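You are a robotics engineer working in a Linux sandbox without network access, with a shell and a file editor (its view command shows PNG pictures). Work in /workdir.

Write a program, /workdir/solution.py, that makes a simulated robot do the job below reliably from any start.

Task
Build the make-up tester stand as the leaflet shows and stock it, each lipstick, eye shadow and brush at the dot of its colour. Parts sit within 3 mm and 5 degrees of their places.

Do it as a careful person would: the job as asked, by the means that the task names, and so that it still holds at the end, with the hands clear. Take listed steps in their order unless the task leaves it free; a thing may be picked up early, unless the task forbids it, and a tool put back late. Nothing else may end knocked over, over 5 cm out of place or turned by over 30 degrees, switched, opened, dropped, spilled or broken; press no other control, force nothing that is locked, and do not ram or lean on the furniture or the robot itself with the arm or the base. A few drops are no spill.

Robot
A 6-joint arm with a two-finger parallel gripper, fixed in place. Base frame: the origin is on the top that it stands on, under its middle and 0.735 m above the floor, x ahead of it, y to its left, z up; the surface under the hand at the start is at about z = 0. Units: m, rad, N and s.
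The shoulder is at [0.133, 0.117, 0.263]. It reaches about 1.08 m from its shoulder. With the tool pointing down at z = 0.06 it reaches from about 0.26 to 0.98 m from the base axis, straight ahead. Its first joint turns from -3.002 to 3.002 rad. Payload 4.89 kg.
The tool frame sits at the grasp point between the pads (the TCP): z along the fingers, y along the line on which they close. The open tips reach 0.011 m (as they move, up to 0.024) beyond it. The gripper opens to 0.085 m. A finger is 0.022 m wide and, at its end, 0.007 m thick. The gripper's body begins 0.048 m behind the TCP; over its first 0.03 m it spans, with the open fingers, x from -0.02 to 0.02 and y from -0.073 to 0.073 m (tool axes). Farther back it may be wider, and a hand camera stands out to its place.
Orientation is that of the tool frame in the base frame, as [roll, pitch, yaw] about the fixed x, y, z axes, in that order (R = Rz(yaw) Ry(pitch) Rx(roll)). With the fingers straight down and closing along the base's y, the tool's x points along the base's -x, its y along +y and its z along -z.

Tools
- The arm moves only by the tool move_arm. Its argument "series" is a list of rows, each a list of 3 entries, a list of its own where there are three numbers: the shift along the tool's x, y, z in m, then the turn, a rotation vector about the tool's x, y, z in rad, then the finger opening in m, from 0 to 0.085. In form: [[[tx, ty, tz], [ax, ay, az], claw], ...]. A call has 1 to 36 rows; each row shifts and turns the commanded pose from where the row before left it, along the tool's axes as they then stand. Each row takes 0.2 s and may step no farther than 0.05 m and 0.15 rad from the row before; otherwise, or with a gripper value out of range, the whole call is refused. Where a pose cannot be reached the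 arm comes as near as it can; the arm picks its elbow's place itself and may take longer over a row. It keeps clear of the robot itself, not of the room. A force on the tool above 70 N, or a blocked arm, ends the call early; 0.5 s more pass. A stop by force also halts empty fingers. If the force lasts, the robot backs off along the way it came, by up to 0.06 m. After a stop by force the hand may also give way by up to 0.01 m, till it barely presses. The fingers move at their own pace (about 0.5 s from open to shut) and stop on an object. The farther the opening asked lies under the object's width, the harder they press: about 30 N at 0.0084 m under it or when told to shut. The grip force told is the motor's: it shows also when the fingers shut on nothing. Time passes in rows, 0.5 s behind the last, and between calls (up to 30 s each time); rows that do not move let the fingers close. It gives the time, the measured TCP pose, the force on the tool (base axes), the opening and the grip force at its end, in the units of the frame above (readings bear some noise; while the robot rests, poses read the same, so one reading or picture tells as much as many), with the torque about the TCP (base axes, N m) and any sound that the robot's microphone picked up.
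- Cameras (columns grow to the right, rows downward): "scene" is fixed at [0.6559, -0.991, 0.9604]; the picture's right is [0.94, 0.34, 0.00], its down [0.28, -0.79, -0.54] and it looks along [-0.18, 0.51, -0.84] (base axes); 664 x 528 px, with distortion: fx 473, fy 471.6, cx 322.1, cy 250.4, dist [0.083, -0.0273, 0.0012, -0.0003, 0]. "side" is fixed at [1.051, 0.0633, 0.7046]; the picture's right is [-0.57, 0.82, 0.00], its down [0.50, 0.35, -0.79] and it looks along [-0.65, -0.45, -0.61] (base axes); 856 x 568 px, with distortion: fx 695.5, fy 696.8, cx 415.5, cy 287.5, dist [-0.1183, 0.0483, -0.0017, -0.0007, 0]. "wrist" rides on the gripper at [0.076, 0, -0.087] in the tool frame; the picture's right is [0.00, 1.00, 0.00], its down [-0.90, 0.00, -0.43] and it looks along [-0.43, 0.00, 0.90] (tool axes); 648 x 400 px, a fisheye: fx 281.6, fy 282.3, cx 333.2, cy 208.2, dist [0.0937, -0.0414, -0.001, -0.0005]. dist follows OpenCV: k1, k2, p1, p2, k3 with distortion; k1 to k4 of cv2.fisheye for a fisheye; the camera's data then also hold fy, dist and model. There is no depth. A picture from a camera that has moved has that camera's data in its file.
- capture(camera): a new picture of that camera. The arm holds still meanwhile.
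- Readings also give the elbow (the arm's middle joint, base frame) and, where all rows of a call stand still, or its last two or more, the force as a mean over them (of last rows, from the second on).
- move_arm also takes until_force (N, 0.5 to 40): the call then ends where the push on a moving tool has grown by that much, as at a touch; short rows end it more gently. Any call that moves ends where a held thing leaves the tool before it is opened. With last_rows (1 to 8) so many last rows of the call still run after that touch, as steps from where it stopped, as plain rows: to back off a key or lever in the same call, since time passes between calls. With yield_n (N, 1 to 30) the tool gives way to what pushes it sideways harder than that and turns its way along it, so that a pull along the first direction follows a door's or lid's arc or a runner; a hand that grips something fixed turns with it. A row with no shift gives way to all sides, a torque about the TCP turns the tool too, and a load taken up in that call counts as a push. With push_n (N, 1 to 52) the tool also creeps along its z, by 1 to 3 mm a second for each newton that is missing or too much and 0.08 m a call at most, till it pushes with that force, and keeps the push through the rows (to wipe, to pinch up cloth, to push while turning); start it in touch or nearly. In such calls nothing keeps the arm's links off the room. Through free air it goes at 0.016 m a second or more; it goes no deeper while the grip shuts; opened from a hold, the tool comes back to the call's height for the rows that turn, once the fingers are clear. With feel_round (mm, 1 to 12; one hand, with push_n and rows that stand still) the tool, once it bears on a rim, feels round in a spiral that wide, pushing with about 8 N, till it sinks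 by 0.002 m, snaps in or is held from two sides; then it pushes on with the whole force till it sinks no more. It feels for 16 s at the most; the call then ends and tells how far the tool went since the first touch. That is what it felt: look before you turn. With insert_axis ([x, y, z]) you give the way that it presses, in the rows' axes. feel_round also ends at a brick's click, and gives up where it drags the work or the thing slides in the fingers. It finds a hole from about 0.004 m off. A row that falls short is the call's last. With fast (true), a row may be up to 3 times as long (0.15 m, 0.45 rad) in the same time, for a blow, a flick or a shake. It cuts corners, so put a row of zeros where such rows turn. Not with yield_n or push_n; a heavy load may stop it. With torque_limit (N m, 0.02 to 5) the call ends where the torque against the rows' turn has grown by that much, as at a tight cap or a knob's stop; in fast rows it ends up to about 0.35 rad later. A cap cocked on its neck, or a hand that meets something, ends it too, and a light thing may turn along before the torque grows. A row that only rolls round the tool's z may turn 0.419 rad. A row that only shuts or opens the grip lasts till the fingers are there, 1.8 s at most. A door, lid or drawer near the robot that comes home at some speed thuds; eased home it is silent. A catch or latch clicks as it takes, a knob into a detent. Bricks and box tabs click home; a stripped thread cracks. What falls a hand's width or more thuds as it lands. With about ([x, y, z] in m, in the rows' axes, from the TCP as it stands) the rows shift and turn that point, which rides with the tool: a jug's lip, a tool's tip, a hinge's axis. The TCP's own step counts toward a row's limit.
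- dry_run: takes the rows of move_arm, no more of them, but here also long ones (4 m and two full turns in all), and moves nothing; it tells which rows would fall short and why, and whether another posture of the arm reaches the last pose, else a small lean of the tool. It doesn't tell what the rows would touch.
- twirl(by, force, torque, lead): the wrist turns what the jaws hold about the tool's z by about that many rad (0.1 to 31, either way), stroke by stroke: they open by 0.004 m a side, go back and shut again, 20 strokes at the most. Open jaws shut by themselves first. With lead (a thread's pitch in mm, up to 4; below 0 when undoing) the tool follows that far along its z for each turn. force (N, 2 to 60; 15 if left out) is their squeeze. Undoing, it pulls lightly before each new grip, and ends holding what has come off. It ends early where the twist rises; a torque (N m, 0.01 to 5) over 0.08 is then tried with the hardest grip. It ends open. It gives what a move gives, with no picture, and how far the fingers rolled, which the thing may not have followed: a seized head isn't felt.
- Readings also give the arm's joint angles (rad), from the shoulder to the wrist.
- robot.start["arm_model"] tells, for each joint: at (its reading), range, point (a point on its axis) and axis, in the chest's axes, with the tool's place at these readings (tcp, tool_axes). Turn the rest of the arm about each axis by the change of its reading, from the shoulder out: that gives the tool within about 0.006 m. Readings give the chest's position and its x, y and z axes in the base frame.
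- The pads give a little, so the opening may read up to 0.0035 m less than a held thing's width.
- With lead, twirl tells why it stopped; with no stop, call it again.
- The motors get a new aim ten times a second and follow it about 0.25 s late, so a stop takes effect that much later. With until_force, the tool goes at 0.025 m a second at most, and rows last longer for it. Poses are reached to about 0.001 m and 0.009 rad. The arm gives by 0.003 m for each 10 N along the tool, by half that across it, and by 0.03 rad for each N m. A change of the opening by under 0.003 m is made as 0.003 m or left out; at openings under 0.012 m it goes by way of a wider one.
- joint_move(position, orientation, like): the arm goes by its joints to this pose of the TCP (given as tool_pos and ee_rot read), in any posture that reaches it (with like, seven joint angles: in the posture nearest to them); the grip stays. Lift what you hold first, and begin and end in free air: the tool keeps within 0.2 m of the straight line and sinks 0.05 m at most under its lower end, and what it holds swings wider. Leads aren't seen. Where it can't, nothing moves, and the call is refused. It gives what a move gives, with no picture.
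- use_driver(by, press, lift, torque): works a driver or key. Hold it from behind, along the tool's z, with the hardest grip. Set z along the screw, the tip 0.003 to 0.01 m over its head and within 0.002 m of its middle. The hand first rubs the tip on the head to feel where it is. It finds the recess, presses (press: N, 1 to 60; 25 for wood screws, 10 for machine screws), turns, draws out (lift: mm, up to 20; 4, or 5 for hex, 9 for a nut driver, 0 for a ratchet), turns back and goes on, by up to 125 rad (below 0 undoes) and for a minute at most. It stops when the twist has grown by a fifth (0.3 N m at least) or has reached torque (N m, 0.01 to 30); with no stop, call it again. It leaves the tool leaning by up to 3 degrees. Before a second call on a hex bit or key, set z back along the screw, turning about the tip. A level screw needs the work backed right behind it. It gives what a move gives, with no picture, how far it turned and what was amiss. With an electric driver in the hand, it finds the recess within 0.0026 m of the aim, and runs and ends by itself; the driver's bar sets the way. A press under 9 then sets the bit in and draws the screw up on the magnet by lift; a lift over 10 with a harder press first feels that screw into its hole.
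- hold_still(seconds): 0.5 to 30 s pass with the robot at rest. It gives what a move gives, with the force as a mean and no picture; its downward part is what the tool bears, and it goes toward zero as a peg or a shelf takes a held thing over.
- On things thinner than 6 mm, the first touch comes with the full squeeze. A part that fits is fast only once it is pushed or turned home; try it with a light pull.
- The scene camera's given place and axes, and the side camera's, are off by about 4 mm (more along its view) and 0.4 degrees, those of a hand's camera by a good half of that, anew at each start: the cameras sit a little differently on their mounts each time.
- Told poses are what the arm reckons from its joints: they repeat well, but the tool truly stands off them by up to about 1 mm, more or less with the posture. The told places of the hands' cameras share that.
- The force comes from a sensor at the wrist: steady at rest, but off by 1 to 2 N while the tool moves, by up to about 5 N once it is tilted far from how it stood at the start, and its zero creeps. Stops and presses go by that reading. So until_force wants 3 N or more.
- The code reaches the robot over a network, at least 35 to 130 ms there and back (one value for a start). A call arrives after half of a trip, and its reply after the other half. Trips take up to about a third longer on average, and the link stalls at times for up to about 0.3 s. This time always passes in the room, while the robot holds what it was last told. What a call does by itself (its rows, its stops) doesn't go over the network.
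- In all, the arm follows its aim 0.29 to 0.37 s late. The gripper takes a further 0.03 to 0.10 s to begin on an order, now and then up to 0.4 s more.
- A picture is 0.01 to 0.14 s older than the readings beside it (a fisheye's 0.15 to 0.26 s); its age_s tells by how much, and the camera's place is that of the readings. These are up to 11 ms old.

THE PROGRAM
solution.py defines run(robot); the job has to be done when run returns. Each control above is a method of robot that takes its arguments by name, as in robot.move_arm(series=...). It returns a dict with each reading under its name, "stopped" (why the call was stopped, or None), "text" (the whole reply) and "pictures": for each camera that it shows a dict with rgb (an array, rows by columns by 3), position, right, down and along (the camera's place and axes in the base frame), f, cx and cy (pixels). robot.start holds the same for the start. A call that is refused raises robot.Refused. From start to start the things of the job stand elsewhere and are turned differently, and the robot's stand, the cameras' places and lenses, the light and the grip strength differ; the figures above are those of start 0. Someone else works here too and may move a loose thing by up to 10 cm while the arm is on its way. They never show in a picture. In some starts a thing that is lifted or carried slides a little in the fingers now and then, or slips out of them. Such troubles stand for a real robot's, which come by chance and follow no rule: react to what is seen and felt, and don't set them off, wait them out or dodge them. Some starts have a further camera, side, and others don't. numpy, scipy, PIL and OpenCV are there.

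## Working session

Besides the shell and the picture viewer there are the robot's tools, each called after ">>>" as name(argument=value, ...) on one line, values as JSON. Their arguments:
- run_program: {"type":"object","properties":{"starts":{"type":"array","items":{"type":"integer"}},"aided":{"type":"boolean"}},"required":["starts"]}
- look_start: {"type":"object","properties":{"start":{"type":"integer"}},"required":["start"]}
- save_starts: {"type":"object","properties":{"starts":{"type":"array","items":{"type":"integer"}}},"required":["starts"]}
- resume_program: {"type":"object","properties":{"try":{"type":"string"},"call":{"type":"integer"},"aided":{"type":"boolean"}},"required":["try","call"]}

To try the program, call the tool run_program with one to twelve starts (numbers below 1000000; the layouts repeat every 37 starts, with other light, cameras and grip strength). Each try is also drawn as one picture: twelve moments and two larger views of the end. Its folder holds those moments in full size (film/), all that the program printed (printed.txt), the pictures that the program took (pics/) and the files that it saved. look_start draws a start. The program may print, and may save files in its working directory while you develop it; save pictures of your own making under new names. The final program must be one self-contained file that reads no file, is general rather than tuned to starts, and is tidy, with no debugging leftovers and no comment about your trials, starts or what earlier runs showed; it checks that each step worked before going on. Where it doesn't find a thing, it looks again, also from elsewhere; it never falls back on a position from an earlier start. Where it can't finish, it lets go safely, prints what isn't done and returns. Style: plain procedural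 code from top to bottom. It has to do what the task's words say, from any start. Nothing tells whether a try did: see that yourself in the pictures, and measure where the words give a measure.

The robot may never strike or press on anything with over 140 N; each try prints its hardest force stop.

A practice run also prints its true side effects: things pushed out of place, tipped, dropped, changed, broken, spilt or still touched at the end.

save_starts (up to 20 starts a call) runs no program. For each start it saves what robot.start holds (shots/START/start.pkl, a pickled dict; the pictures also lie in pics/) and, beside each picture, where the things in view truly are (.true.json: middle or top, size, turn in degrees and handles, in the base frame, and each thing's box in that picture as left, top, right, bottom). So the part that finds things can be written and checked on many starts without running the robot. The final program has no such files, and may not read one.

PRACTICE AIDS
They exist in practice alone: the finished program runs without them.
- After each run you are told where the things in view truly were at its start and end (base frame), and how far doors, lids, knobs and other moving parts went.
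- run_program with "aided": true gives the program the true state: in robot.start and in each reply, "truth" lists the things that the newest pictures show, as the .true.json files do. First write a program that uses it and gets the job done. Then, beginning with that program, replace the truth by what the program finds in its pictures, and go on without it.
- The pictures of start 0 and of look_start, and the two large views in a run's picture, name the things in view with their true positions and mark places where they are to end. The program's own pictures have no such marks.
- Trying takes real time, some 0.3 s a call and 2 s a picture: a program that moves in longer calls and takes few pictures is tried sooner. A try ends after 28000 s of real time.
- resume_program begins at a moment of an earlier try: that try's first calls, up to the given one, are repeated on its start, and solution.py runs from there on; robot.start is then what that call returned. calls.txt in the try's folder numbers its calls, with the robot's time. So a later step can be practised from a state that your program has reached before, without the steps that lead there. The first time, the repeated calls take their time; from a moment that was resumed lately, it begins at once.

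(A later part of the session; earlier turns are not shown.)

```bash
cd /workdir; cat src/a_head.py src/b_blocks.py src/b_shapes.py src/c_things.py
```

```text
"""Build the make-up tester stand and stock it.

The steps follow the leaflet: riser, lipsticks, eye shadows, posts, mirror, header, brushes.
Every part is found in the hand camera's pictures, looked at again just before it is gripped,
measured in the fingers, felt into its seat and then looked at once more.

Lengths are in metres, except in the tables of shapes, which are in millimetres.
A pose is a 4 x 4 matrix in the robot's base frame. A part's origin is the middle of its foot.
"""
from itertools import groupby, islice, permutations, product
from types import SimpleNamespace

import cv2
import numpy as np
from scipy.optimize import least_squares, linear_sum_assignment
from scipy.spatial.transform import Rotation

MM = 0.001
X, Y, Z = np.eye(3)


# ------------------------------------------------------------------ geometry

def turn(vector):
    return cv2.Rodrigues(np.array(vector, float))[0]


def turn_of(matrix):
    return Rotation.from_matrix(matrix).as_rotvec()


def pose_of(position=(0, 0, 0), axes=np.eye(3)):
    pose = np.eye(4)
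    pose[:3, :3] = axes
    pose[:3, 3] = position
    return pose


def upright(x, y, z, yaw=0.0):
    return pose_of((x, y, z), turn(Z * yaw))


def shifted(pose, shift):
    return pose_of(pose[:3, 3] + shift, pose[:3, :3])


def inverse(pose):
    return pose_of(-pose[:3, 3] @ pose[:3, :3], pose[:3, :3].T)


def carried(pose, points):
    return np.asarray(points) @ pose[:3, :3].T + pose[:3, 3]


def yaw_of(pose):
    return np.arctan2(pose[1, 0], pose[0, 0])


def length(vectors):
    return np.linalg.norm(vectors, axis=-1)


def unit(vectors):
    return vectors / np.maximum(length(vectors), 1e-12)[..., None]


def wrapped(angle, period=2 * np.pi):
    return (angle + period / 2) % period - period / 2


def angle_between(a, b):
    return np.arccos(np.clip(unit(a) @ unit(b), -1, 1))


def circle(count):
    """Unit vectors all round the z axis."""
    angles = (np.arange(count) + 0.5) * 2 * np.pi / count
    return np.stack([np.cos(angles), np.sin(angles), 0 * angles], 1)

# ------------------------------------------------------------------ blocks
# A block is [middle, nine numbers of its axes, half sizes, radius of the edges along its z].

NOTHING = np.empty((0, 16))


def block(x, y, z, radius=0.0):
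    """A block from its spans in millimetres; a single number stands for a span about zero."""
    spans = np.array([(-s / 2, s / 2) if np.isscalar(s) else sorted(s) for s in (x, y, z)], float) * MM
    return np.r_[spans.mean(1), np.eye(3).ravel(), np.ptp(spans, axis=1) / 2, radius * MM]


def rod(width, z):
    return block(width, width, z, width / 2)


def block_parts(blocks):
    """Middle, axes, the half sizes without the rounding, and the radius."""
    axes = blocks[..., 3:12].reshape(blocks.shape[:-1] + (3, 3))
    return blocks[..., :3], axes, blocks[..., 12:15] - blocks[..., 15:] * (1, 1, 0), blocks[..., 15:]


def placed(pose, blocks):
    """Blocks carried to a pose, or to each of many poses."""
    pose, blocks = np.asarray(pose)[..., None, :, :], np.asarray(blocks)
    middles = (pose[..., :3, :3] @ blocks[:, :3, None])[..., 0] + pose[..., :3, 3]
    axes = (pose[..., :3, :3] @ block_parts(blocks)[1]).reshape(middles.shape[:-1] + (9,))
    return np.concatenate([middles, axes, np.broadcast_to(blocks[:, 12:], middles.shape[:-1] + (4,))], -1)


def extent(blocks, ways):
    """How far blocks reach out from their middles in some directions."""
    _, axes, core, radius = block_parts(blocks)
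    local = np.abs(ways @ axes)
    return (local * core[..., None, :]).sum(-1) + radius * np.hypot(local[..., 0], local[..., 1])


def bottom_of(blocks):
    return (blocks[:, 2] - extent(blocks, Z[None])[:, 0]).min()


def nearest_in(blocks, points):
    middle, axes, core, radius = block_parts(blocks)
    local = ((points - middle)[..., None, :] @ axes)[..., 0, :]
    inside = np.clip(local, -core, core)
    over = (local - inside) * (1, 1, 0)
    return middle + (axes @ (inside + unit(over) * np.minimum(length(over)[..., None], radius))[..., None])[..., 0]


def block_points(blocks, step):
    """Points all over the faces of some blocks."""
    points = []
    for b in blocks:
        spans = [np.linspace(-h, h, int(np.ceil(2 * h / step)) + 1) for h in b[12:15]]
        grid = np.stack(np.meshgrid(*spans), -1).reshape(-1, 3)
        grid = grid[(np.abs(grid) > b[12:15] - 1e-9).any(1)]
        points.append(nearest_in(b, b[:3] + grid @ block_parts(b)[1].T))
    return np.vstack(points)


def clearance(first, second, most=0.03):
    """For each of several sets of blocks, its least distance from the blocks of the second; negative if they meet."""
    apart_boxes = (np.abs(first[..., :, None, :3] - second[..., None, :, :3])
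                   - extent(first, np.eye(3))[..., :, None, :] - extent(second, np.eye(3))[..., None, :, :])
    which, i, j = np.nonzero(apart_boxes.max(-1) < most)
    a, b = first[which, i], second[j] if second.ndim == 2 else second[which, j]
    sides_a, sides_b = (block_parts(s)[1].swapaxes(1, 2) for s in (a, b))
    ways, on_a = [sides_a, sides_b, np.cross(sides_a[:, :, None], sides_b[:, None]).reshape(-1, 9, 3)], a[:, :3]
    for _ in range(3):
        on_b = nearest_in(b, on_a)
        on_a = nearest_in(a, on_b)
        ways.append((on_a - on_b)[:, None])
    ways = np.concatenate(ways, 1)
    ways = np.where(length(ways)[..., None] > 1e-6, unit(ways), Z)
    gaps = np.abs(np.einsum("pwi,pi->pw", ways, a[:, :3] - b[:, :3])) - extent(a, ways) - extent(b, ways)
    least = np.full(len(first), most)
    np.minimum.at(least, which, gaps.max(1, initial=-1))
    return least


def hidden_by(blocks, points, eye, grow=0.0):
    """Which points lie in or behind some blocks as seen from the eye."""
    blocks, hidden, ways = np.reshape(blocks, (-1, 16)), np.zeros(len(points), bool), eye - points
    share = np.clip(((blocks[:, :3] - eye) @ -ways.T) / (ways ** 2).sum(1), 0, 1)
    miss = ((blocks[:, :3] - eye) ** 2).sum(1)[:, None] + share * (share * (ways ** 2).sum(1)
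                                                                   + 2 * (blocks[:, :3] - eye) @ ways.T)
    i, j = np.nonzero(miss < (length(blocks[:, 12:15])[:, None] + 0.002) ** 2)
    middle, axes, core, _ = block_parts(blocks[i])
    start, way = (((v[:, None] @ axes)[:, 0]) for v in (points[j] - middle, ways[j]))
    way[np.abs(way) < 1e-9] = 1e-9
    half = blocks[i, 12:15] + grow
    enter, leave = np.sort([(-half - start) / way, (half - start) / way], 0)
    flat = (way[:, :2] ** 2).sum(1)
    near = -(start * way)[:, :2].sum(1) / flat
    chord = np.sqrt(np.maximum(near ** 2 - ((start[:, :2] ** 2).sum(1) - half[:, 0] ** 2) / flat, 0))
    is_round = core[:, :2].max(1) < 1e-9
    enter[is_round, :2], leave[is_round, :2] = (near - chord)[is_round, None], (near + chord)[is_round, None]
    hidden[j[np.maximum(enter.max(1), 0) < np.minimum(leave.min(1), 1)]] = True
    return hidden



# ------------------------------------------------------------------ shapes
# An edge point is [place, direction, normal of one face, normal of the other face].

def line_edge(a, b, face, other, step=3.0):
    a, b = np.array(a, float), np.array(b, float)
    count = max(2, int(length(b - a) / step))
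    share = (np.arange(count)[:, None] + 0.75) / (count + 0.5)
    return np.hstack([(a + share * (b - a)) * MM, np.tile(np.r_[unit(b - a), face, other], (count, 1))])


def ring_edge(x, y, z, radius, face=Z, outward=False, count=20):
    out = circle(count)
    faces = np.tile(face, (count, 1)) * 1.0
    return np.hstack([(out * radius + (x, y, z)) * MM, np.cross(Z, out), faces, out if outward else faces])


def rim_edge(corners, z, step=3.0, face=Z):
    """The outline of a figure on a level face."""
    pairs = zip(corners, corners[1:] + corners[:1])
    return np.vstack([line_edge((*a, z), (*b, z), face, face, step) for a, b in pairs])


def rectangle(x, y, long, wide):
    return [(x + i * long / 2, y + j * wide / 2) for i, j in ((-1, -1), (1, -1), (1, 1), (-1, 1))]


def box_edges(long, wide, high, step=4.0):
    half, middle, edges = np.array([long, wide, high]) / 2, Z * high / 2, []
    for along, first, second in ((X, Y, Z), (Y, Z, X), (Z, X, Y)):
        reach = along * (half - 1.0)
        for i in (-1, 1):
            for j in (-1, 1):
                at = middle + (i * first + j * second) * half
                edges.append(line_edge(at - reach, at + reach, i * first, j * second,
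                                       min(step, length(reach) / 4)))
    return np.vstack(edges)


def shape_of(blocks, edges, profile=(), balls=(), opaque=None):
    """A round thing's profile holds stretches of (height, radius), its balls are (height, radius, half length).

    The opaque blocks hide the shape's own edges.
    """
    return SimpleNamespace(blocks=np.array(blocks), edges=np.vstack(edges), profile=profile, balls=np.array(balls) * MM,
                           opaque=np.array(blocks if opaque is None else opaque))


# The base, seen from its front: x to the right, y to the back.
BASE_TOP = 22.5
WELL_FLOOR = 16.5
ROW_X = -22.0
RISER_HOLES = [-82.5 + 33 * i for i in range(6)]
WELLS = [(-102.0 + 51 * i, -56.0) for i in range(5)]
LIPSTICK_DOTS = [(ROW_X + x, -19.0) for x in RISER_HOLES]
POST_HOLES = [(ROW_X - 82, 63.0), (ROW_X + 82, 63.0)]
BRUSH_HOLES = [(110.0, -10.0), (110.0, 26.0), (110.0, 62.0)]
BRUSH_DOTS = [(125.5, y) for _, y in BRUSH_HOLES]


def base_shape():
    edges = [ring_edge(x, y, BASE_TOP, 6.1) for x, y in LIPSTICK_DOTS]
    edges += [ring_edge(x, y, WELL_FLOOR, 7.8) for x, y in WELLS[:4]]
    edges += [ring_edge(x, y, BASE_TOP, 4.8) for x, y in BRUSH_DOTS]
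    edges += [ring_edge(x, y, BASE_TOP, 5.4) for x, y in BRUSH_HOLES]
    edges += [rim_edge(rectangle(x, y, 18.2, 14), BASE_TOP, 2.0) for x, y in POST_HOLES]
    return shape_of([block(270, 164, (0, BASE_TOP), 10)], edges, opaque=NOTHING)


def riser_shape():
    edges = [ring_edge(x, 0, 27.5, 9.5, count=24) for x in RISER_HOLES] + [box_edges(200, 30, 27.2)]
    return shape_of([block(200, 30, (0, 28))], edges)


def lipstick_shape():
    edges = [ring_edge(0, 0, 0, 8.7, -Z, True), ring_edge(0, 0, 40.3, 8.7, Z, True),
             ring_edge(0, 0, 40.3, 7.2, 0 * Z, True), ring_edge(0, 0, 52.4, 7.2, Z, True),
             ring_edge(0, 0, 52.4, 5.8, 0 * Z, True)]
    profile = [[(1, 8.7), (39, 8.7)], [(41, 7.2), (52, 7.2)], [(53, 5.8), (61, 5.8)]]
    case = [rod(18, (0, 40)), rod(14.6, (40, 52.5))]
    return shape_of(case + [rod(12, (52.5, 68)), rod(7, (68, 72))], edges, profile, [(61.5, 5.8, 10.1)],
                    case + [rod(12, (52.5, 65))])


def shadow_shape():
    edges = [ring_edge(0, 0, 0, 18, -Z, True, 36), ring_edge(0, 0, 17.2, 18, Z, True, 48),
             ring_edge(0, 0, 17.6, 15.2, count=48)]
    return shape_of([rod(36, (0, 18))], edges, [[(1, 18), (16.5, 18)]])


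def post_shape():
    side = [(9, -6.8), (9, -2.8), (4, -2.8), (4, 2.8), (9, 2.8), (9, 6.8)]
    edges = [rim_edge(side + [(-x, -y) for x, y in side], 134.7, 1.0)]
    for i, j in product((-1, 1), (-1, 1)):
        edges += [line_edge((9 * i, 6.8 * j, 2), (9 * i, 6.8 * j, 132), X * i, Y * j, 4.0),
                  line_edge((9 * i, 2.8 * j, 0), (9 * i, 6.8 * j, 0), -Z, X * i, 1.0),
                  line_edge((0, 6.8 * j, 0), (9 * i, 6.8 * j, 0), -Z, Y * j, 2.0)]
    return shape_of([block(18, 14, (0, 135))], edges)


def mirror_shape():
    return shape_of([block(154, 4, (0, 103))], [box_edges(154, 3.6, 103)])


def header_shape():
    sockets = [rim_edge(rectangle(x, 0, 18.6, 14.4), 0, 2.0, -Z) for x in (-82, 82)]
    return shape_of([block(200, 23, (0, 31))], [box_edges(200, 23, 30.8)] + sockets)


def brush_shape(ferrule, head, half, tall):
    """A handle, a ferrule that widens to this width, and a head of this width and half length."""
    edges = [ring_edge(0, 0, 0, 5.1, -Z, True, 16), ring_edge(0, 0, 81.2, 5.1, 0 * Z, True, 16),
             ring_edge(0, 0, 101.5, ferrule / 2, 0 * Z, True, 16)]
    profile = [[(1, 5.1), (80, 5.1)], [(82, 5.1), (100.5, ferrule / 2)],
               [(102.5, ferrule / 2 + 0.2), (tall - half - 3, 0.465 * head)]]
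    stem = [rod(10.3, (0, 84)), rod(ferrule, (84, 102))]
    return shape_of(stem + [rod(0.75 * head, (102, tall)), rod(head, (107, tall - 6))], edges, profile,
                    [(tall - half, head / 2, half)], stem + [rod(0.8 * head, (tall - 1.6 * half, tall - 0.4 * half))])


HOLDERS = {"post": [block(28, 28, (-4, 21))], "brush": [rod(34, (-4, 21))], "mirror": [block(110, 20, (-4, 18))]}


def tip_reach(gap):
    """How far the finger tips stand out beyond the TCP at this opening."""
    return 0.011 + np.sqrt(0.0575 ** 2 - (gap / 2 - 0.0055) ** 2) - 0.044


def hand_blocks(gap):
    """The hand in the tool frame. The two pads come first."""
    side, tip = gap / 2 / MM, tip_reach(gap) / MM
    knuckle = 64 + 0.25 * side
    blocks = [block(22, (s * side, s * (side + 7.5)), (tip - 37.5, tip)) for s in (-1, 1)]
    for s in (-1, 1):
        blocks += [block(15, (s * (side + 5), s * (side + 13)), (tip - 38, tip - 16)),
                   block(27, (s * (side + 1), s * (side + 31)), (tip - 56, tip - 37)),
                   block(38, (s * (0.5 * side + 6), s * (0.5 * (side + 31 + knuckle))), (tip - 72, tip - 50))]
    return np.array(blocks + [block(40, 2 * knuckle, (-98, -58)), block(40, 56, (-60, -48)), rod(82, (-298, -86)),
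                              block((36, 98), 30, (-127, -84)), block((-60, -36), 38, (-127, -80))])


# The leaflet's frame lies in its sheet: x along the lower edge, z up the sheet, y to its back.
LEAFLET_LEAN = pose_of(axes=turn(-X * np.radians(30)))


def leaflet_shape():
    def frame(x0, x1, z0, z1):
        corners = [(x0, 0, z0), (x1, 0, z0), (x1, 0, z1), (x0, 0, z1)]
        return [line_edge(a, b, -Y, -Y, 6.0) for a, b in zip(corners, corners[1:] + corners[:1])]

    edges = frame(-210, 210, 3, 303) + frame(45, 159, 14, 80) + frame(51, 134, 67, 77) + frame(51, 134, 45, 58)
    foot = placed(inverse(LEAFLET_LEAN), [block(422, (2, 200), (0, 4))])
    return shape_of([block(422, (0, 4), (0, 305)), foot[0]], edges, opaque=NOTHING)


# ------------------------------------------------------------------ the things of the job

LIPSTICK_COLOURS = {"beige": [(222, 178, 128), (242, 196, 168)], "pink": [(234, 144, 148), (244, 168, 180)],
                    "orange": [(236, 136, 88), (250, 162, 140)], "red": [(202, 62, 45), (238, 80, 78)],
                    "purple": [(140, 84, 112), (195, 90, 164)], "brown": [(122, 90, 60), (172, 108, 80)]}
SHADOW_COLOURS = {"blue": (150, 186, 246), "teal": (125, 243, 238), "green": (190, 243, 140),
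                  "yellow": (248, 228, 178), "grey": (243, 236, 232)}
BRUSH_COLOURS = {"eye": (64, 106, 160), "blush": (214, 134, 150), "bronzer": (40, 33, 29)}
BRUSH_SIZES = {"eye": (10, 10.4, 6.4, 114.5), "blush": (12.4, 17.6, 10, 125), "bronzer": (14.4, 24.6, 14, 134)}
HOLE, GOLD, HAIR = (11, 5, 4), (140, 98, 43), (148, 110, 85)
SALMON, PAPER = (240, 182, 168), (240, 234, 218)
DARK_LINE = None
BARS = ("riser", "header")


def spots(colour, width, points):
    """Points of a thing that show a colour, in patches of about this width."""
    return SimpleNamespace(colour=colour, width=width * MM, points=np.array(points, float).reshape(-1, 3) * MM)


def on_axis(*heights):
    return [(0, 0, z) for z in heights]


def resting(shape, axes):
    """The pose in which a shape lies on the ground at the origin when it is turned like this."""
    return pose_of(-Z * bottom_of(placed(pose_of(axes=axes), shape.blocks)), axes)


def make_thing(name, kind, shape, looks, period, falls=(), seat=None):
    """The period is the turn about its z axis that leaves the thing the same; 0 for a round thing."""
    return SimpleNamespace(name=name, kind=kind, shape=shape, looks=looks, period=period, seat=seat,
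                           rests=[np.eye(4)] + [resting(shape, axes) for axes in falls],
                           points=block_points(shape.blocks, 0.007), pose=None, last=None, holder=NOTHING,
                           shades=None, failed_grips=[], lost=False, done=False, seen=False)


def make_leaflet():
    discs = [(80, 115, 175), (60, 155, 140), (110, 155, 60), (222, 182, 62)]
    looks = [spots(c, 15, (59 + 21.5 * i, 0, 24)) for i, c in enumerate(discs)]
    looks += [spots((218, 145, 112), 12, [(x, 0, 72) for x in (58, 80, 105, 128)]),
              spots((85, 70, 55), 14, [(-70, 0, 237), (-40, 0, 231), (55, 0, 51), (130, 0, 51)]),
              spots((125, 122, 112), 25, [(x, 0, 286) for x in range(-185, 135, 40)]),
              spots(PAPER, 200, [(x, 0, z) for x in (-180, -20, 20, 185) for z in (25, 70)]
                    + [(x, 0, 300) for x in (-190, -100, 0, 100, 190)])]
    leaflet = make_thing("leaflet", "leaflet", leaflet_shape(), looks, 2 * np.pi)
    leaflet.rests = [LEAFLET_LEAN]
    return leaflet


def make_base():
    wells = [(135, 175, 235), (110, 228, 222), (178, 225, 125), (244, 215, 150)]
    dots = [(240, 205, 175), (246, 175, 185), (248, 165, 120), (240, 115, 110), (180, 115, 175), (175, 130, 105)]
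    looks = [spots(c, 15, (*at, WELL_FLOOR)) for c, at in zip(wells, WELLS)]
    looks += [spots(c, 12, (*at, BASE_TOP)) for c, at in zip(dots, LIPSTICK_DOTS)]
    looks += [spots((125, 118, 105), 14, [(*at, BASE_TOP) for at in POST_HOLES + BRUSH_HOLES]),
              spots(PAPER, 200, [(x, y, BASE_TOP) for x in (-128, 90) for y in (-30, 40, 74)])]
    return make_thing("base", "base", base_shape(), looks, 2 * np.pi)


def make_parts():
    """The parts in the leaflet's order, each with its seat in the base's frame."""
    def seat(at, height):
        return upright(at[0] * MM, at[1] * MM, height * MM)

    side, face = turn(Y * np.pi / 2), turn(X * np.pi / 2)
    looks = [spots(HOLE, 19, [(x + dx, 0, 26) for x in np.roll(RISER_HOLES, 3) for dx in (0, -3, 3)])]
    parts = [make_thing("riser", "riser", riser_shape(), looks, np.pi, [face, side], seat((ROW_X, 8), 16.8))]
    for (name, (case, stick)), x in zip(LIPSTICK_COLOURS.items(), RISER_HOLES):
        looks = [spots(case, 17, on_axis(20, 5, 12, 28, 35)), spots(stick, 12, on_axis(56, 60, 64, 69))]
        parts.append(make_thing(name + " lipstick", "lipstick", lipstick_shape(), looks, 0, [side],
                                seat((ROW_X + x, 8), 30)))
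    for (name, colour), at in zip(SHADOW_COLOURS.items(), WELLS):
        looks = [spots(colour, 30, np.vstack([np.zeros(3), circle(6) * 11]) + Z * 18),
                 spots(DARK_LINE, 4, circle(12) * 16.7 + Z * 16)]
        parts.append(make_thing(name + " eye shadow", "shadow", shadow_shape(), looks, 0, seat=seat(at, 17)))
    for name, at in zip(("left post", "right post"), POST_HOLES):
        looks = [spots(GOLD, 18, on_axis(80, 32, 45, 60, 95, 110, 122, 130))]
        parts.append(make_thing(name, "post", post_shape(), looks, np.pi, [side, face], seat(at, 4.8)))
    parts.append(make_thing("mirror", "mirror", mirror_shape(), [], np.pi, seat=seat((ROW_X, 63), BASE_TOP)))
    looks = [spots(SALMON, 22, [(0, 0, 16)] + [(x, y, z) for x in (-93, -60, -25, 25, 60, 93)
                                               for y, z in ((-7, 10), (7, 10), (0, 25))])]
    parts.append(make_thing("header", "header", header_shape(), looks, np.pi, [face, side], seat((ROW_X, 63), 128)))
    for (name, colour), at in zip(BRUSH_COLOURS.items(), BRUSH_HOLES):
        _, head, _, tall = size = BRUSH_SIZES[name]
        looks = [spots(colour, 11, on_axis(55, 30, 42, 66, 76)), spots(HAIR, head, on_axis(106, tall - 7))]
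        parts.append(make_thing(name + " brush", "brush", brush_shape(*size), looks, 0, [side], seat(at, 5)))
    return parts
```

```bash
cd /workdir; cat src/d_camera.py src/e_arm.py src/f_find.py
```

```text
# ------------------------------------------------------------------ pictures

def evened(colours):
    """Colours on a scale on which the grain is about the same in the dark and in the light."""
    return 16 * np.sqrt(colours + 8)


def slopes_of(image):
    """For each pixel, the products of the colours' slopes along its row and its column."""
    across, down = (cv2.Sobel(evened(image), -1, i, 1 - i, scale=1 / 8) for i in (1, 0))
    return np.stack([(across ** 2).sum(2), (across * down).sum(2), (down ** 2).sum(2)], 2)


def squares(ways):
    """The factors that turn the products of slopes into the squared slope along a direction."""
    return np.stack([ways[..., 0] ** 2, 2 * ways[..., 0] * ways[..., 1], ways[..., 1] ** 2], -1)


def make_view(picture, mount=np.eye(4), hand=None, gap=0.085):
    """A picture with its camera. The mount is the hand camera's measured offset from its told place."""
    told = pose_of(picture["position"], np.array([picture["right"], picture["down"], picture["along"]]).T)
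    image = cv2.GaussianBlur(np.asarray(picture["rgb"], np.float32), (0, 0), 0.6)
    view = SimpleNamespace(image=image, tones=tones(image), slopes=slopes_of(image), maps={},
                           told=told, pose=told @ mount, hand=hand, gap=gap,
                           focal=np.array([picture["f"], picture.get("fy", picture["f"])]),
                           middle=np.array([picture["cx"], picture["cy"]]),
                           dist=np.array(picture.get("dist", np.zeros(5)), float),
                           fisheye=picture.get("model") == "fisheye", clear=np.zeros(image.shape[:2], np.float32))
    view.clear[2:-2, 2:-2] = 1
    if hand is not None:
        cover(view, placed(hand, hand_blocks(gap)[:-3]))
    return view


def cover(view, blocks):
    """Mark the pixels in which these blocks hide the table."""
    for b in blocks:
        pixels = project(view, block_points([b], 0.01))
        pixels = pixels[pixels[:, 0] > -999]
        if len(pixels) > 2:
            cv2.fillConvexPoly(view.clear, cv2.convexHull(np.int32(pixels)), 0)


def project(view, points):
    """Pixels of points; those outside the lens's field come out far off the picture."""
    x, y, z = np.moveaxis((points - view.pose[:3, 3]) @ view.pose[:3, :3], -1, 0)
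    k, radius = view.dist, np.maximum(np.hypot(x, y), 1e-12)
    angle = np.arctan2(radius, z)
    if view.fisheye:
        a = angle ** 2
        scale = angle * (1 + a * (k[0] + a * (k[1] + a * (k[2] + a * k[3])))) / radius
        flat = np.stack([x * scale, y * scale], -1)
    else:
        x, y = x / np.maximum(z, 1e-6), y / np.maximum(z, 1e-6)
        a = np.minimum(x * x + y * y, 4)
        scale = 1 + a * (k[0] + a * (k[1] + a * k[4]))
        flat = np.stack([x * scale + 2 * k[2] * x * y + k[3] * (a + 2 * x * x),
                         y * scale + 2 * k[3] * x * y + k[2] * (a + 2 * y * y)], -1)
    return np.where(angle[..., None] < (1.04 if view.fisheye else 0.8), flat * view.focal + view.middle, -1000.0)


def sample(image, pixels):
    flat = pixels.reshape(-1, 2).astype(np.float32)
    padded = np.vstack([flat, np.zeros((1024 - len(flat) % 1024, 2), np.float32)]).reshape(-1, 1024, 2)
    values = cv2.remap(image, padded, None, cv2.INTER_LINEAR, borderMode=cv2.BORDER_REPLICATE)
    return values.reshape((-1,) + image.shape[2:])[:len(flat)].reshape(pixels.shape[:-1] + image.shape[2:])


def in_picture(view, pixels, border=3):
    high, wide = view.image.shape[:2]
    return ((pixels > border) & (pixels < (wide - 1 - border, high - 1 - border))).all(-1)


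def in_sight(view, points, screens):
    """Which points the view shows, with the hand and some blocks in the way."""
    if view.hand is not None:
        screens = np.vstack([screens, placed(view.hand, hand_blocks(view.gap)[:-3])])
    return in_picture(view, project(view, points)) & ~hidden_by(screens, points, view.pose[:3, 3], 0.0008)


# ------------------------------------------------------------------ fitting a shape to the edges in pictures

def outline(shape, eye):
    """The shape's edge points and their directions that face an eye given in its own frame."""
    places, ways = shape.edges[:, :3], shape.edges[:, 3:6]
    sight = unit(eye - places)
    facing = np.maximum((sight * shape.edges[:, 6:9]).sum(1), (sight * shape.edges[:, 9:]).sum(1)) > 0.06
    places, ways = [places[facing]], [ways[facing]]
    distance, bearing = np.hypot(eye[0], eye[1]), np.arctan2(eye[1], eye[0])
    for stretch in shape.profile:
        for (z0, r0), (z1, r1) in zip(stretch, stretch[1:]):
            count = max(1, int(np.hypot(z1 - z0, r1 - r0) / 1.5))
            share = (np.arange(count) + 0.5) / count
            z, r = (z0 + share * (z1 - z0)) * MM, (r0 + share * (r1 - r0)) * MM
            graze = (r + (r1 - r0) / (z1 - z0) * (eye[2] - z)) / max(distance, 1e-6)
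            z, r, graze = (v[np.abs(graze) < 0.98] for v in (z, r, graze))
            for side in (-1, 1):
                a = bearing + side * np.arccos(graze)
                places.append(np.stack([r * np.cos(a), r * np.sin(a), z], 1))
                normal = np.stack([np.cos(a), np.sin(a), 0 * a - (r1 - r0) / (z1 - z0)], 1)
                ways.append(unit(np.cross(normal, eye - places[-1])))
    for height, radius, half in shape.balls:
        stretch = np.array([radius, radius, half])
        towards = (eye - Z * height) / stretch
        first = unit(np.cross(towards, (0.01, 0.001, 1)))
        axes, near = np.array([first, np.cross(unit(towards), first), Z]), 1 / (towards @ towards)
        ring = circle(28) @ axes * np.sqrt(max(0, 1 - near)) + towards * near
        places.append(ring[ring[:, 2] > -0.3] * stretch + Z * height)
        ways.append(unit(np.cross(towards, ring[ring[:, 2] > -0.3]) * stretch))
    places, ways = np.vstack(places), np.vstack(ways)
    free = ~hidden_by(shape.opaque, places + unit(eye - places) * 0.002, eye, -0.0012)
    return places[free], ways[free]


def edge_points(view, shape, pose, screens, most=10 ** 4):
    """For each edge point in sight: its place, its pixel, and the edge's direction and normal in the picture."""
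    places, ways = outline(shape, carried(inverse(pose), view.pose[:3, 3]))
    places, ways = (values[::len(places) // most + 1] for values in (places, ways))
    seen = in_sight(view, carried(pose, places), screens)
    places, ways = places[seen], ways[seen]
    pixels = project(view, carried(pose, places))
    along = unit(project(view, carried(pose, places + ways * 1e-4)) - pixels)
    return places, pixels, along, along[:, ::-1] * (1, -1)


def contrast_along(profiles):
    contrast = length(profiles[:, 3:] - profiles[:, :-3])
    return (contrast[:, 1:] + contrast[:, :-1]) / 2


def match_edges(view, shape, pose, screens, reach):
    """The picture's edge that lies next to each edge point of the shape, with a weight."""
    places, pixels, along, normals = edge_points(view, shape, pose, screens)
    steps = np.arange(-2 * reach - 3, 2 * reach + 4) / 2
    across = pixels[:, None] + steps[:, None] * normals[:, None]
    colours = sum(sample(view.image, across + s * along[:, None]) for s in (-0.8, 0, 0.8)) / 3
    contrast, steps, rows = contrast_along(evened(colours)), steps[3:-3], np.arange(len(places))
    peaks = contrast[:, 1:-1] * (contrast[:, 1:-1] >= contrast[:, :-2]) * (contrast[:, 1:-1] > contrast[:, 2:])
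    best = (np.minimum(peaks, 40 + 0.2 * peaks) * np.exp(-0.5 * (steps / (0.7 * reach)) ** 2)).argmax(1)
    weights = np.clip((peaks[rows, best] - 4) / 16, 0, 1)
    # On the evened scale an edge seems shifted towards its dark side, so its place is taken on a steeper scale.
    contrast = contrast_along((colours + 8) ** 1.5)
    best = (contrast[:, 1:-1] * (np.abs(steps - steps[best, None]) < 0.6)).argmax(1)
    left, middle, right = (contrast[rows, best + i] for i in range(3))
    offset = steps[best] + np.clip(0.25 * (right - left) / np.maximum(2 * middle - left - right, 1e-6), -0.4, 0.4)
    return SimpleNamespace(view=view, places=places, normals=normals, weights=weights,
                           pixels=pixels + normals * offset[:, None])


def edge_errors(match, pose):
    return ((project(match.view, carried(pose, match.places)) - match.pixels) * match.normals).sum(1)


def nudged(pose, change, axes, pivot):
    """A pose after a shift and a turn, both in the given axes, the turn about a point of the part."""
    spin, centre = turn(axes @ change[3:]), carried(pose, pivot)
    return pose_of(centre + spin @ (pose[:3, 3] - centre) + axes @ change[:3], spin @ pose[:3, :3])


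def best_nearby(views, shape, guess, screens, pivot, lever, span=0.008):
    """Among the poses near a guess, shifted over the table and turned on it, the one whose edges show best."""
    ticks = np.linspace(-span, span, 15)
    turns = np.unique(np.clip(ticks[::2], -0.15 * lever, 0.15 * lever))
    changes = np.stack(np.meshgrid(ticks, ticks, turns), -1).reshape(-1, 3)
    votes, count = np.zeros(len(changes)), 20
    for view in views:
        places, pixels, along, normals = edge_points(view, shape, guess, screens, 120)
        points = carried(guess, places)
        ways = X, Y, np.cross(Z, points - carried(guess, pivot)) / max(lever, 1e-6)
        slopes = np.array([(project(view, points + way * 1e-4) - pixels) / 1e-4 for way in ways])
        shown = sample(view.slopes, pixels + np.tensordot(changes, slopes, 1))
        energy = np.einsum("cpk,pk->cp", shown, np.float32(squares(normals) - 0.5 * squares(along)))
        contrast = 1.5 * np.sqrt(np.maximum(energy, 0))
        votes, count = votes + np.minimum(contrast, 25 + 0.15 * contrast).sum(1), count + len(places)
    dx, dy, turned = changes[votes.argmax()]
    return votes.max() / count, nudged(guess, np.array([dx, dy, 0, 0, 0, turned / max(lever, 1e-6)]), np.eye(3), pivot)


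def fit_shape(views, shape, guess, freedom, screens=NOTHING, axes=np.eye(3), pivot=np.zeros(3), reaches=(6, 4, 3, 2, 2)):
    """The pose near a guess at which a shape's edges lie on those of the pictures.

    The freedom says how far the pose may be off in each of its six ways. The result holds the pose, the count
    of the edge points that found their edge, their share of those in sight, and their share of all (the support).
    """
    freedom, change = np.array(freedom, float), np.zeros(6)
    for reach in reaches:
        matches = [match_edges(v, shape, nudged(guess, change * freedom, axes, pivot), screens, reach) for v in views]
        weights = np.concatenate([[]] + [m.weights for m in matches])
        if len(weights) < 8:
            return SimpleNamespace(pose=guess, count=0.0, share=0.0, support=0.0)

        def errors(c):
            pose = nudged(guess, c * freedom, axes, pivot)
            return np.concatenate([edge_errors(m, pose) for m in matches])

        slopes = np.stack([(errors(change + 1e-3 * e) - errors(change)) / 1e-3 for e in np.eye(6)], 1)
        for _ in range(4):
            error = errors(change)
            trust = weights / (1 + (error / (0.22 * reach)) ** 2) ** 2
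            stiffness = slopes.T @ (slopes * trust[:, None]) + np.eye(6)
            change = change - np.linalg.solve(stiffness, slopes.T @ (trust * error) + change)
    found = (np.abs(errors(change)) < 0.8) * np.minimum(1, 2 * weights)
    pose = nudged(guess, change * freedom, axes, pivot)
    whole = sum(len(outline(shape, carried(inverse(pose), view.pose[:3, 3]))[0]) for view in views)
    return SimpleNamespace(pose=pose, count=found.sum(), share=found.mean(), support=found.sum() / whole)


# ------------------------------------------------------------------ the arm

SHOULDER = np.array([0.06, 0.0, 0.263])
UPPER_ARM, FOREARM, SIDE_STEP, WRIST_STEP, HAND_LENGTH = 0.425, 0.392, 0.134, 0.1, 0.242
JOINT_LOW = np.array([-2.95, -1.63, 0.15, -1.13, 0.25, -3.03])
JOINT_HIGH = np.array([2.95, 1.93, 2.85, 4.74, 2.9, 3.03])
JOINT_SPARE = np.array([0.1, 0.1, 0.07, 0.1, 0.1, 0.17])
OPEN, SQUEEZE = 0.085, 0.009
DOWN = np.diag([-1.0, 1, -1])


def joints_at(pose):
    """The six joint angles that put the tool at a pose with the elbow up, or None if it is out of reach."""
    wrist = pose[:3, 3] - HAND_LENGTH * pose[:3, 2] - SHOULDER
    span = np.hypot(wrist[0], wrist[1])
    if span < SIDE_STEP + 0.04:
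        return None
    swing = np.arctan2(wrist[1], wrist[0]) - np.arcsin(SIDE_STEP / span)
    local = turn(-Z * swing)
    (ax, _, az), (wx, _, wz), (ahead, _, up) = local @ pose[:3, 0], local @ pose[:3, 2], local @ wrist
    pitch, lean = np.arctan2(-wx, -wz), np.arcsin(np.clip(local[1] @ pose[:3, 2], -1, 1))
    ahead, up = ahead - WRIST_STEP * np.cos(pitch), up + WRIST_STEP * np.sin(pitch)
    bend = (ahead ** 2 + up ** 2 - UPPER_ARM ** 2 - FOREARM ** 2) / (2 * UPPER_ARM * FOREARM)
    if abs(bend) > 1:
        return None
    elbow = np.arccos(bend)
    lift = np.arctan2(ahead, up) - np.arctan2(FOREARM * np.sin(elbow), UPPER_ARM + FOREARM * bend)
    zero = np.array([-np.cos(pitch), 0, np.sin(pitch)])
    roll = np.arctan2(local @ pose[:3, 0] @ np.cross(local @ pose[:3, 2], zero), ax * zero[0] + az * zero[2])
    joints = np.array([swing, lift, elbow, lift + elbow - pitch, np.pi / 2 - lean, roll])
    return joints if (joints > JOINT_LOW).all() and (joints < JOINT_HIGH).all() else None


def within_easy_reach(pose):
    joints = joints_at(pose)
    return joints is not None and (np.minimum(joints - JOINT_LOW - 0.08, JOINT_HIGH - joints) > JOINT_SPARE).all()


def arm_at(joints):
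    """The poses of upper arm, forearm, wrist and tool at these joint angles."""
    swing, lift, elbow, flex, lean, roll = joints
    upper = pose_of(SHOULDER, turn(Z * swing) @ turn(Y * lift))
    fore = upper @ pose_of(Z * UPPER_ARM, turn(Y * elbow))
    wrist = fore @ pose_of(Z * FOREARM + Y * SIDE_STEP, turn(-Y * flex))
    axes = turn(X * (np.pi / 2 - lean)) @ DOWN @ turn(Z * roll)
    return upper, fore, wrist, wrist @ pose_of(X * WRIST_STEP + HAND_LENGTH * axes[:, 2], axes)


def hand_pose(reading):
    return pose_of(reading["tool_pos"], Rotation.from_euler("xyz", reading["ee_rot"]).as_matrix())


def between(a, b, share):
    spin = turn(share * turn_of(b[:3, :3] @ a[:3, :3].T))
    return pose_of(a[:3, 3] + share * (b[:3, 3] - a[:3, 3]), spin @ a[:3, :3])


def apart(a, b):
    """Distance and angle between two poses."""
    return length(a[:3, 3] - b[:3, 3]), length(turn_of(a[:3, :3].T @ b[:3, :3]))


def line(a, b, step):
    """The poses after a on the straight way to b."""
    distance, angle = apart(a, b)
    count = max(1, int(np.ceil(distance / step)), int(np.ceil(angle / 0.13)))
    return [between(a, b, (i + 1) / count) for i in range(count)]


def note_reading(job, reading):
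    job.reading, job.hand = reading, hand_pose(reading)


def move(job, poses=(), gap=None, step=0.04, rest=2, **options):
    """Lead the tool from where it is in straight lines through some poses; returns why it stopped early, or None."""
    job.gap = job.gap if gap is None else float(np.clip(gap, 0, OPEN))
    stations = [job.hand]
    for pose in poses:
        stations += line(stations[-1], pose, step) if max(apart(stations[-1], pose)) > 2e-4 else []
    stations += stations[-1:] * rest
    steps = [inverse(a) @ b for a, b in zip(stations, stations[1:])]
    rows = [[np.round(s[:3, 3], 7).tolist(), np.round(turn_of(s[:3, :3]), 7).tolist(), job.gap] for s in steps]
    for first in range(0, len(rows), 36):
        note_reading(job, job.robot.move_arm(series=rows[first:first + 36], **options))
        if job.reading["stopped"]:
            break
    return job.reading["stopped"]


def holds(job):
    """Whether something keeps the fingers apart."""
    return job.reading["finger_gap"] > job.gap + 0.0015 and "left the tool" not in (job.reading["stopped"] or "")


def snapshot(job):
    picture = job.robot.capture(camera="wrist")["pictures"]["wrist"]
    view = make_view(picture, job.mount, job.hand, job.reading["finger_gap"])
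    if job.load is not None:
        cover(view, placed(job.hand @ job.hold, job.load.shape.blocks))
    return view


# ------------------------------------------------------------------ finding things by their colours

def tones(colours):
    """Redness, blueness and brightness on a logarithmic scale."""
    red, green, blue = np.moveaxis(np.log(np.asarray(colours, np.float32) + 25), -1, 0)
    return np.stack([red - green, blue - (red + green) / 2, (red + green + blue) / 3], -1)


def colour_match(seen, colour):
    """How well tones agree with a colour, from 0 to 1. Glare and shade make it paler or darker, seldom another hue."""
    wanted = tones(colour)
    strength = length(wanted[:2])
    way = wanted[:2] / max(strength, 1e-6)
    off = seen - wanted
    paler, other, darker = off[..., :2] @ way, off[..., :2] @ (way[1], -way[0]), off[..., 2]
    grain = 0.05 + 5 / np.exp(wanted[2])
    return np.exp(-0.5 * ((paler / (grain + 0.3 * strength)) ** 2 + (other / (grain + 0.1 * strength)) ** 2
                          + (darker / (0.7 - 0.12 * (wanted[2] - 1.5))) ** 2)).astype(np.float32)


def colour_map(view, look):
    """How well each pixel has a colour, less how well its wide surroundings have it too."""
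    key, size = (look.colour, look.width), (int(5 * look.width * view.focal[0] / max(view.pose[2, 3], 0.15)) | 1,) * 2
    if key not in view.maps and look.colour is DARK_LINE:
        light = view.tones[..., 2]
        view.maps[key] = np.clip((cv2.blur(light, size) - cv2.erode(light, np.ones((3, 3)))) / 0.3, 0, 1)
    elif key not in view.maps:
        match = colour_match(view.tones, look.colour)
        view.maps[key] = match - cv2.blur(match, size) if look.width < 0.1 else 0.5 * match
    return view.maps[key]


def colour_score(views, looks, poses):
    """The mean colour match of a thing's spots at each of many poses."""
    total, count = 0, 0
    for look in looks:
        points = np.einsum("nij,pj->npi", poses[:, :3, :3], look.points) + poses[:, None, :3, 3]
        for view in views:
            pixels = project(view, points)
            seen = sample(view.clear, pixels)
            total, count = total + (sample(colour_map(view, look), pixels) * seen).sum(1), count + seen.sum(1)
    return total / (count + 0.15 * sum(len(look.points) for look in looks))


def laid_out(places, rest, anchor):
    """Poses of a resting thing from rows of x, y, z and yaw; x and y are those of its anchor point."""
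    poses = np.tile(np.eye(4), (len(places), 1, 1))
    poses[:, :3, :3] = Rotation.from_rotvec(places[:, 3:] * Z).as_matrix()
    poses[:, :3, 3] = places[:, :3]
    return poses @ shifted(rest, -carried(rest, anchor) * (1, 1, 0))


def spread_best(scores, places, spacing, count):
    """The indices of the best scores, no two of them at nearly the same place."""
    chosen, scores = [], scores.copy()
    while len(chosen) < count and scores.max() > 0:
        chosen.append(scores.argmax())
        scores[length(places - places[chosen[-1]]) < spacing] = 0
    return np.array(chosen, int)


def candidates(views, thing, rest, middle, radius, screens, decks=NOTHING, count=4):
    """The likeliest poses of a thing at rest near a place, on the table or on a deck, with their colour scores."""
    found, step = [], max(0.003, thing.looks[0].width / (5 if thing.period else 8))
    span = np.arange(-radius, radius, step)
    grid = np.stack(np.meshgrid(span + middle[0], span + middle[1], [0.002], [0.0]), -1).reshape(-1, 4)
    for deck in decks:
        grid[length(nearest_in(deck, grid[:, :3]) - grid[:, :3]) < 1e-6, 2] = deck[2] + deck[14]
    lever = np.ptp(thing.points @ rest[:3, :3].T, axis=0)[:2].max() / 2
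    period = thing.period if rest[2, 2] > 0.5 else 2 * np.pi
    yaws = np.arange(0, period, max(0.05, step / lever)) if period else np.zeros(1)
    for look in thing.looks[:4] if thing.seat is None else thing.looks[:1]:
        anchor = look.points[0]
        points = grid[:, :3] + Z * carried(rest, anchor)[2]
        pixels = [project(view, points) for view in views]
        seen = [sample(view.clear, p) for view, p in zip(views, pixels)]
        shown = [sample(colour_map(view, look), p) if period else colour_match(sample(view.tones, p), look.colour)
                 for view, p in zip(views, pixels)]
        scores = (np.array(shown) * seen).sum(0) / (sum(seen) + 0.3)
        good = np.flatnonzero(scores > 0.08)
        good = good[sum(in_sight(view, points[good], screens) * 1 for view in views) >= len(views) / 2]
        if not len(good):
            continue
        if period:
            good = good[spread_best(scores[good], grid[good], 2 * step, 12 if thing.seat is None else 90)]
        places = (grid[good, None] + yaws[:, None] * (0, 0, 0, 1)).reshape(-1, 4)
        poses = laid_out(places, rest, anchor)
        for place in places[spread_best(colour_score(views, thing.looks, poses), poses[:, :3, 3], 0.015, count)]:
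            steps = np.stack(np.meshgrid(*[[0, -1, 1]] * 2, [0], [0, -1, 1] if period else [0]), -1).reshape(-1, 4)
            for size in (2, 2, 1, 1, 1, 0.5, 0.5, 0.25):
                tried = place + steps * size * step / (1, 1, 1, lever)
                scores = colour_score(views, thing.looks, laid_out(tried, rest, anchor))
                place = tried[scores.argmax()]
            found.append((scores.max(), laid_out(place[None], rest, anchor)[0]))
    if not found:
        return []
    scores, poses = map(np.array, zip(*found))
    return [(scores[i], poses[i]) for i in spread_best(scores, poses[:, :3, 3], 0.012, count)]


def painted(thing):
    return [look for look in thing.looks if look.colour is not DARK_LINE]


def tones_shown(views, thing, pose, screens):
    """For each of a thing's colours, the tones of those of its spots that are in sight at a pose."""
    shown = []
    for look in painted(thing):
        points, found = carried(pose, look.points), [np.empty((0, 3))]
        for view in views:
            seen = in_sight(view, points, screens)
            for own in placed(pose, thing.shape.opaque):
                seen &= (length(nearest_in(own, points) - points) < 1e-4) | ~hidden_by(own, points, view.pose[:3, 3])
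            found.append(sample(view.tones, project(view, points[seen])))
        shown.append(np.vstack(found))
    return shown


def colour_proof(views, thing, pose, screens):
    """How well the worst of a thing's colours shows at a pose."""
    pairs = zip(tones_shown(views, thing, pose, screens), painted(thing))
    return min([(colour_match(seen, look.colour).sum() + 0.5) / (len(seen) + 0.5) for seen, look in pairs], default=0.3)


def plate_candidates(views, thing, middle, radius, screens, count=4):
    """The likeliest poses of an upright plate with no colour of its own: where all views agree on its upper edge."""
    (long, _, high), step = np.ptp(thing.points, axis=0), 0.0012
    span = np.arange(-radius, radius, step)
    grid = np.stack(np.meshgrid(span + middle[0], span + middle[1], [high + 0.003]), -1)[:, :, 0]
    slopes = []
    for view in views:
        pixels = project(view, grid)
        slopes.append((slopes_of(cv2.GaussianBlur(sample(view.image, pixels), (0, 0), 0.8)),
                       cv2.erode(sample(view.clear, pixels), np.ones((7, 7)))))
    best, yaws, half = np.zeros(grid.shape[:2]), np.zeros(grid.shape[:2]), int(long / step / 2)
    for yaw in np.arange(0, np.pi, 0.025):
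        c, s = np.cos(yaw), np.sin(yaw)
        factors = np.float32(squares(np.array([-s, c])) - 4 * squares(np.array([c, s])))
        edges = [cv2.dilate(np.sqrt(np.clip(m @ factors / 16, 0, 1)), np.ones((3, 3))) * seen + 0.7 * (1 - seen)
                 for m, seen in slopes]
        agreed = np.prod(edges, 0) * (sum(seen for _, seen in slopes) > 1.5)
        ruler, end = np.zeros((2 * half + 1,) * 2, np.float32), np.int32(np.round([c * half, s * half]))
        cv2.line(ruler, half - end, half + end, 1)
        score = cv2.filter2D(agreed, -1, ruler / ruler.sum(), borderType=cv2.BORDER_CONSTANT)
        yaws[score > best], best = yaw, np.maximum(best, score)
    best, yaws, grid = best.ravel(), yaws.ravel(), grid.reshape(-1, 3)
    return [(best[i], upright(*grid[i, :2], 0.003, yaws[i])) for i in spread_best(best, grid, 0.008, count)]
```

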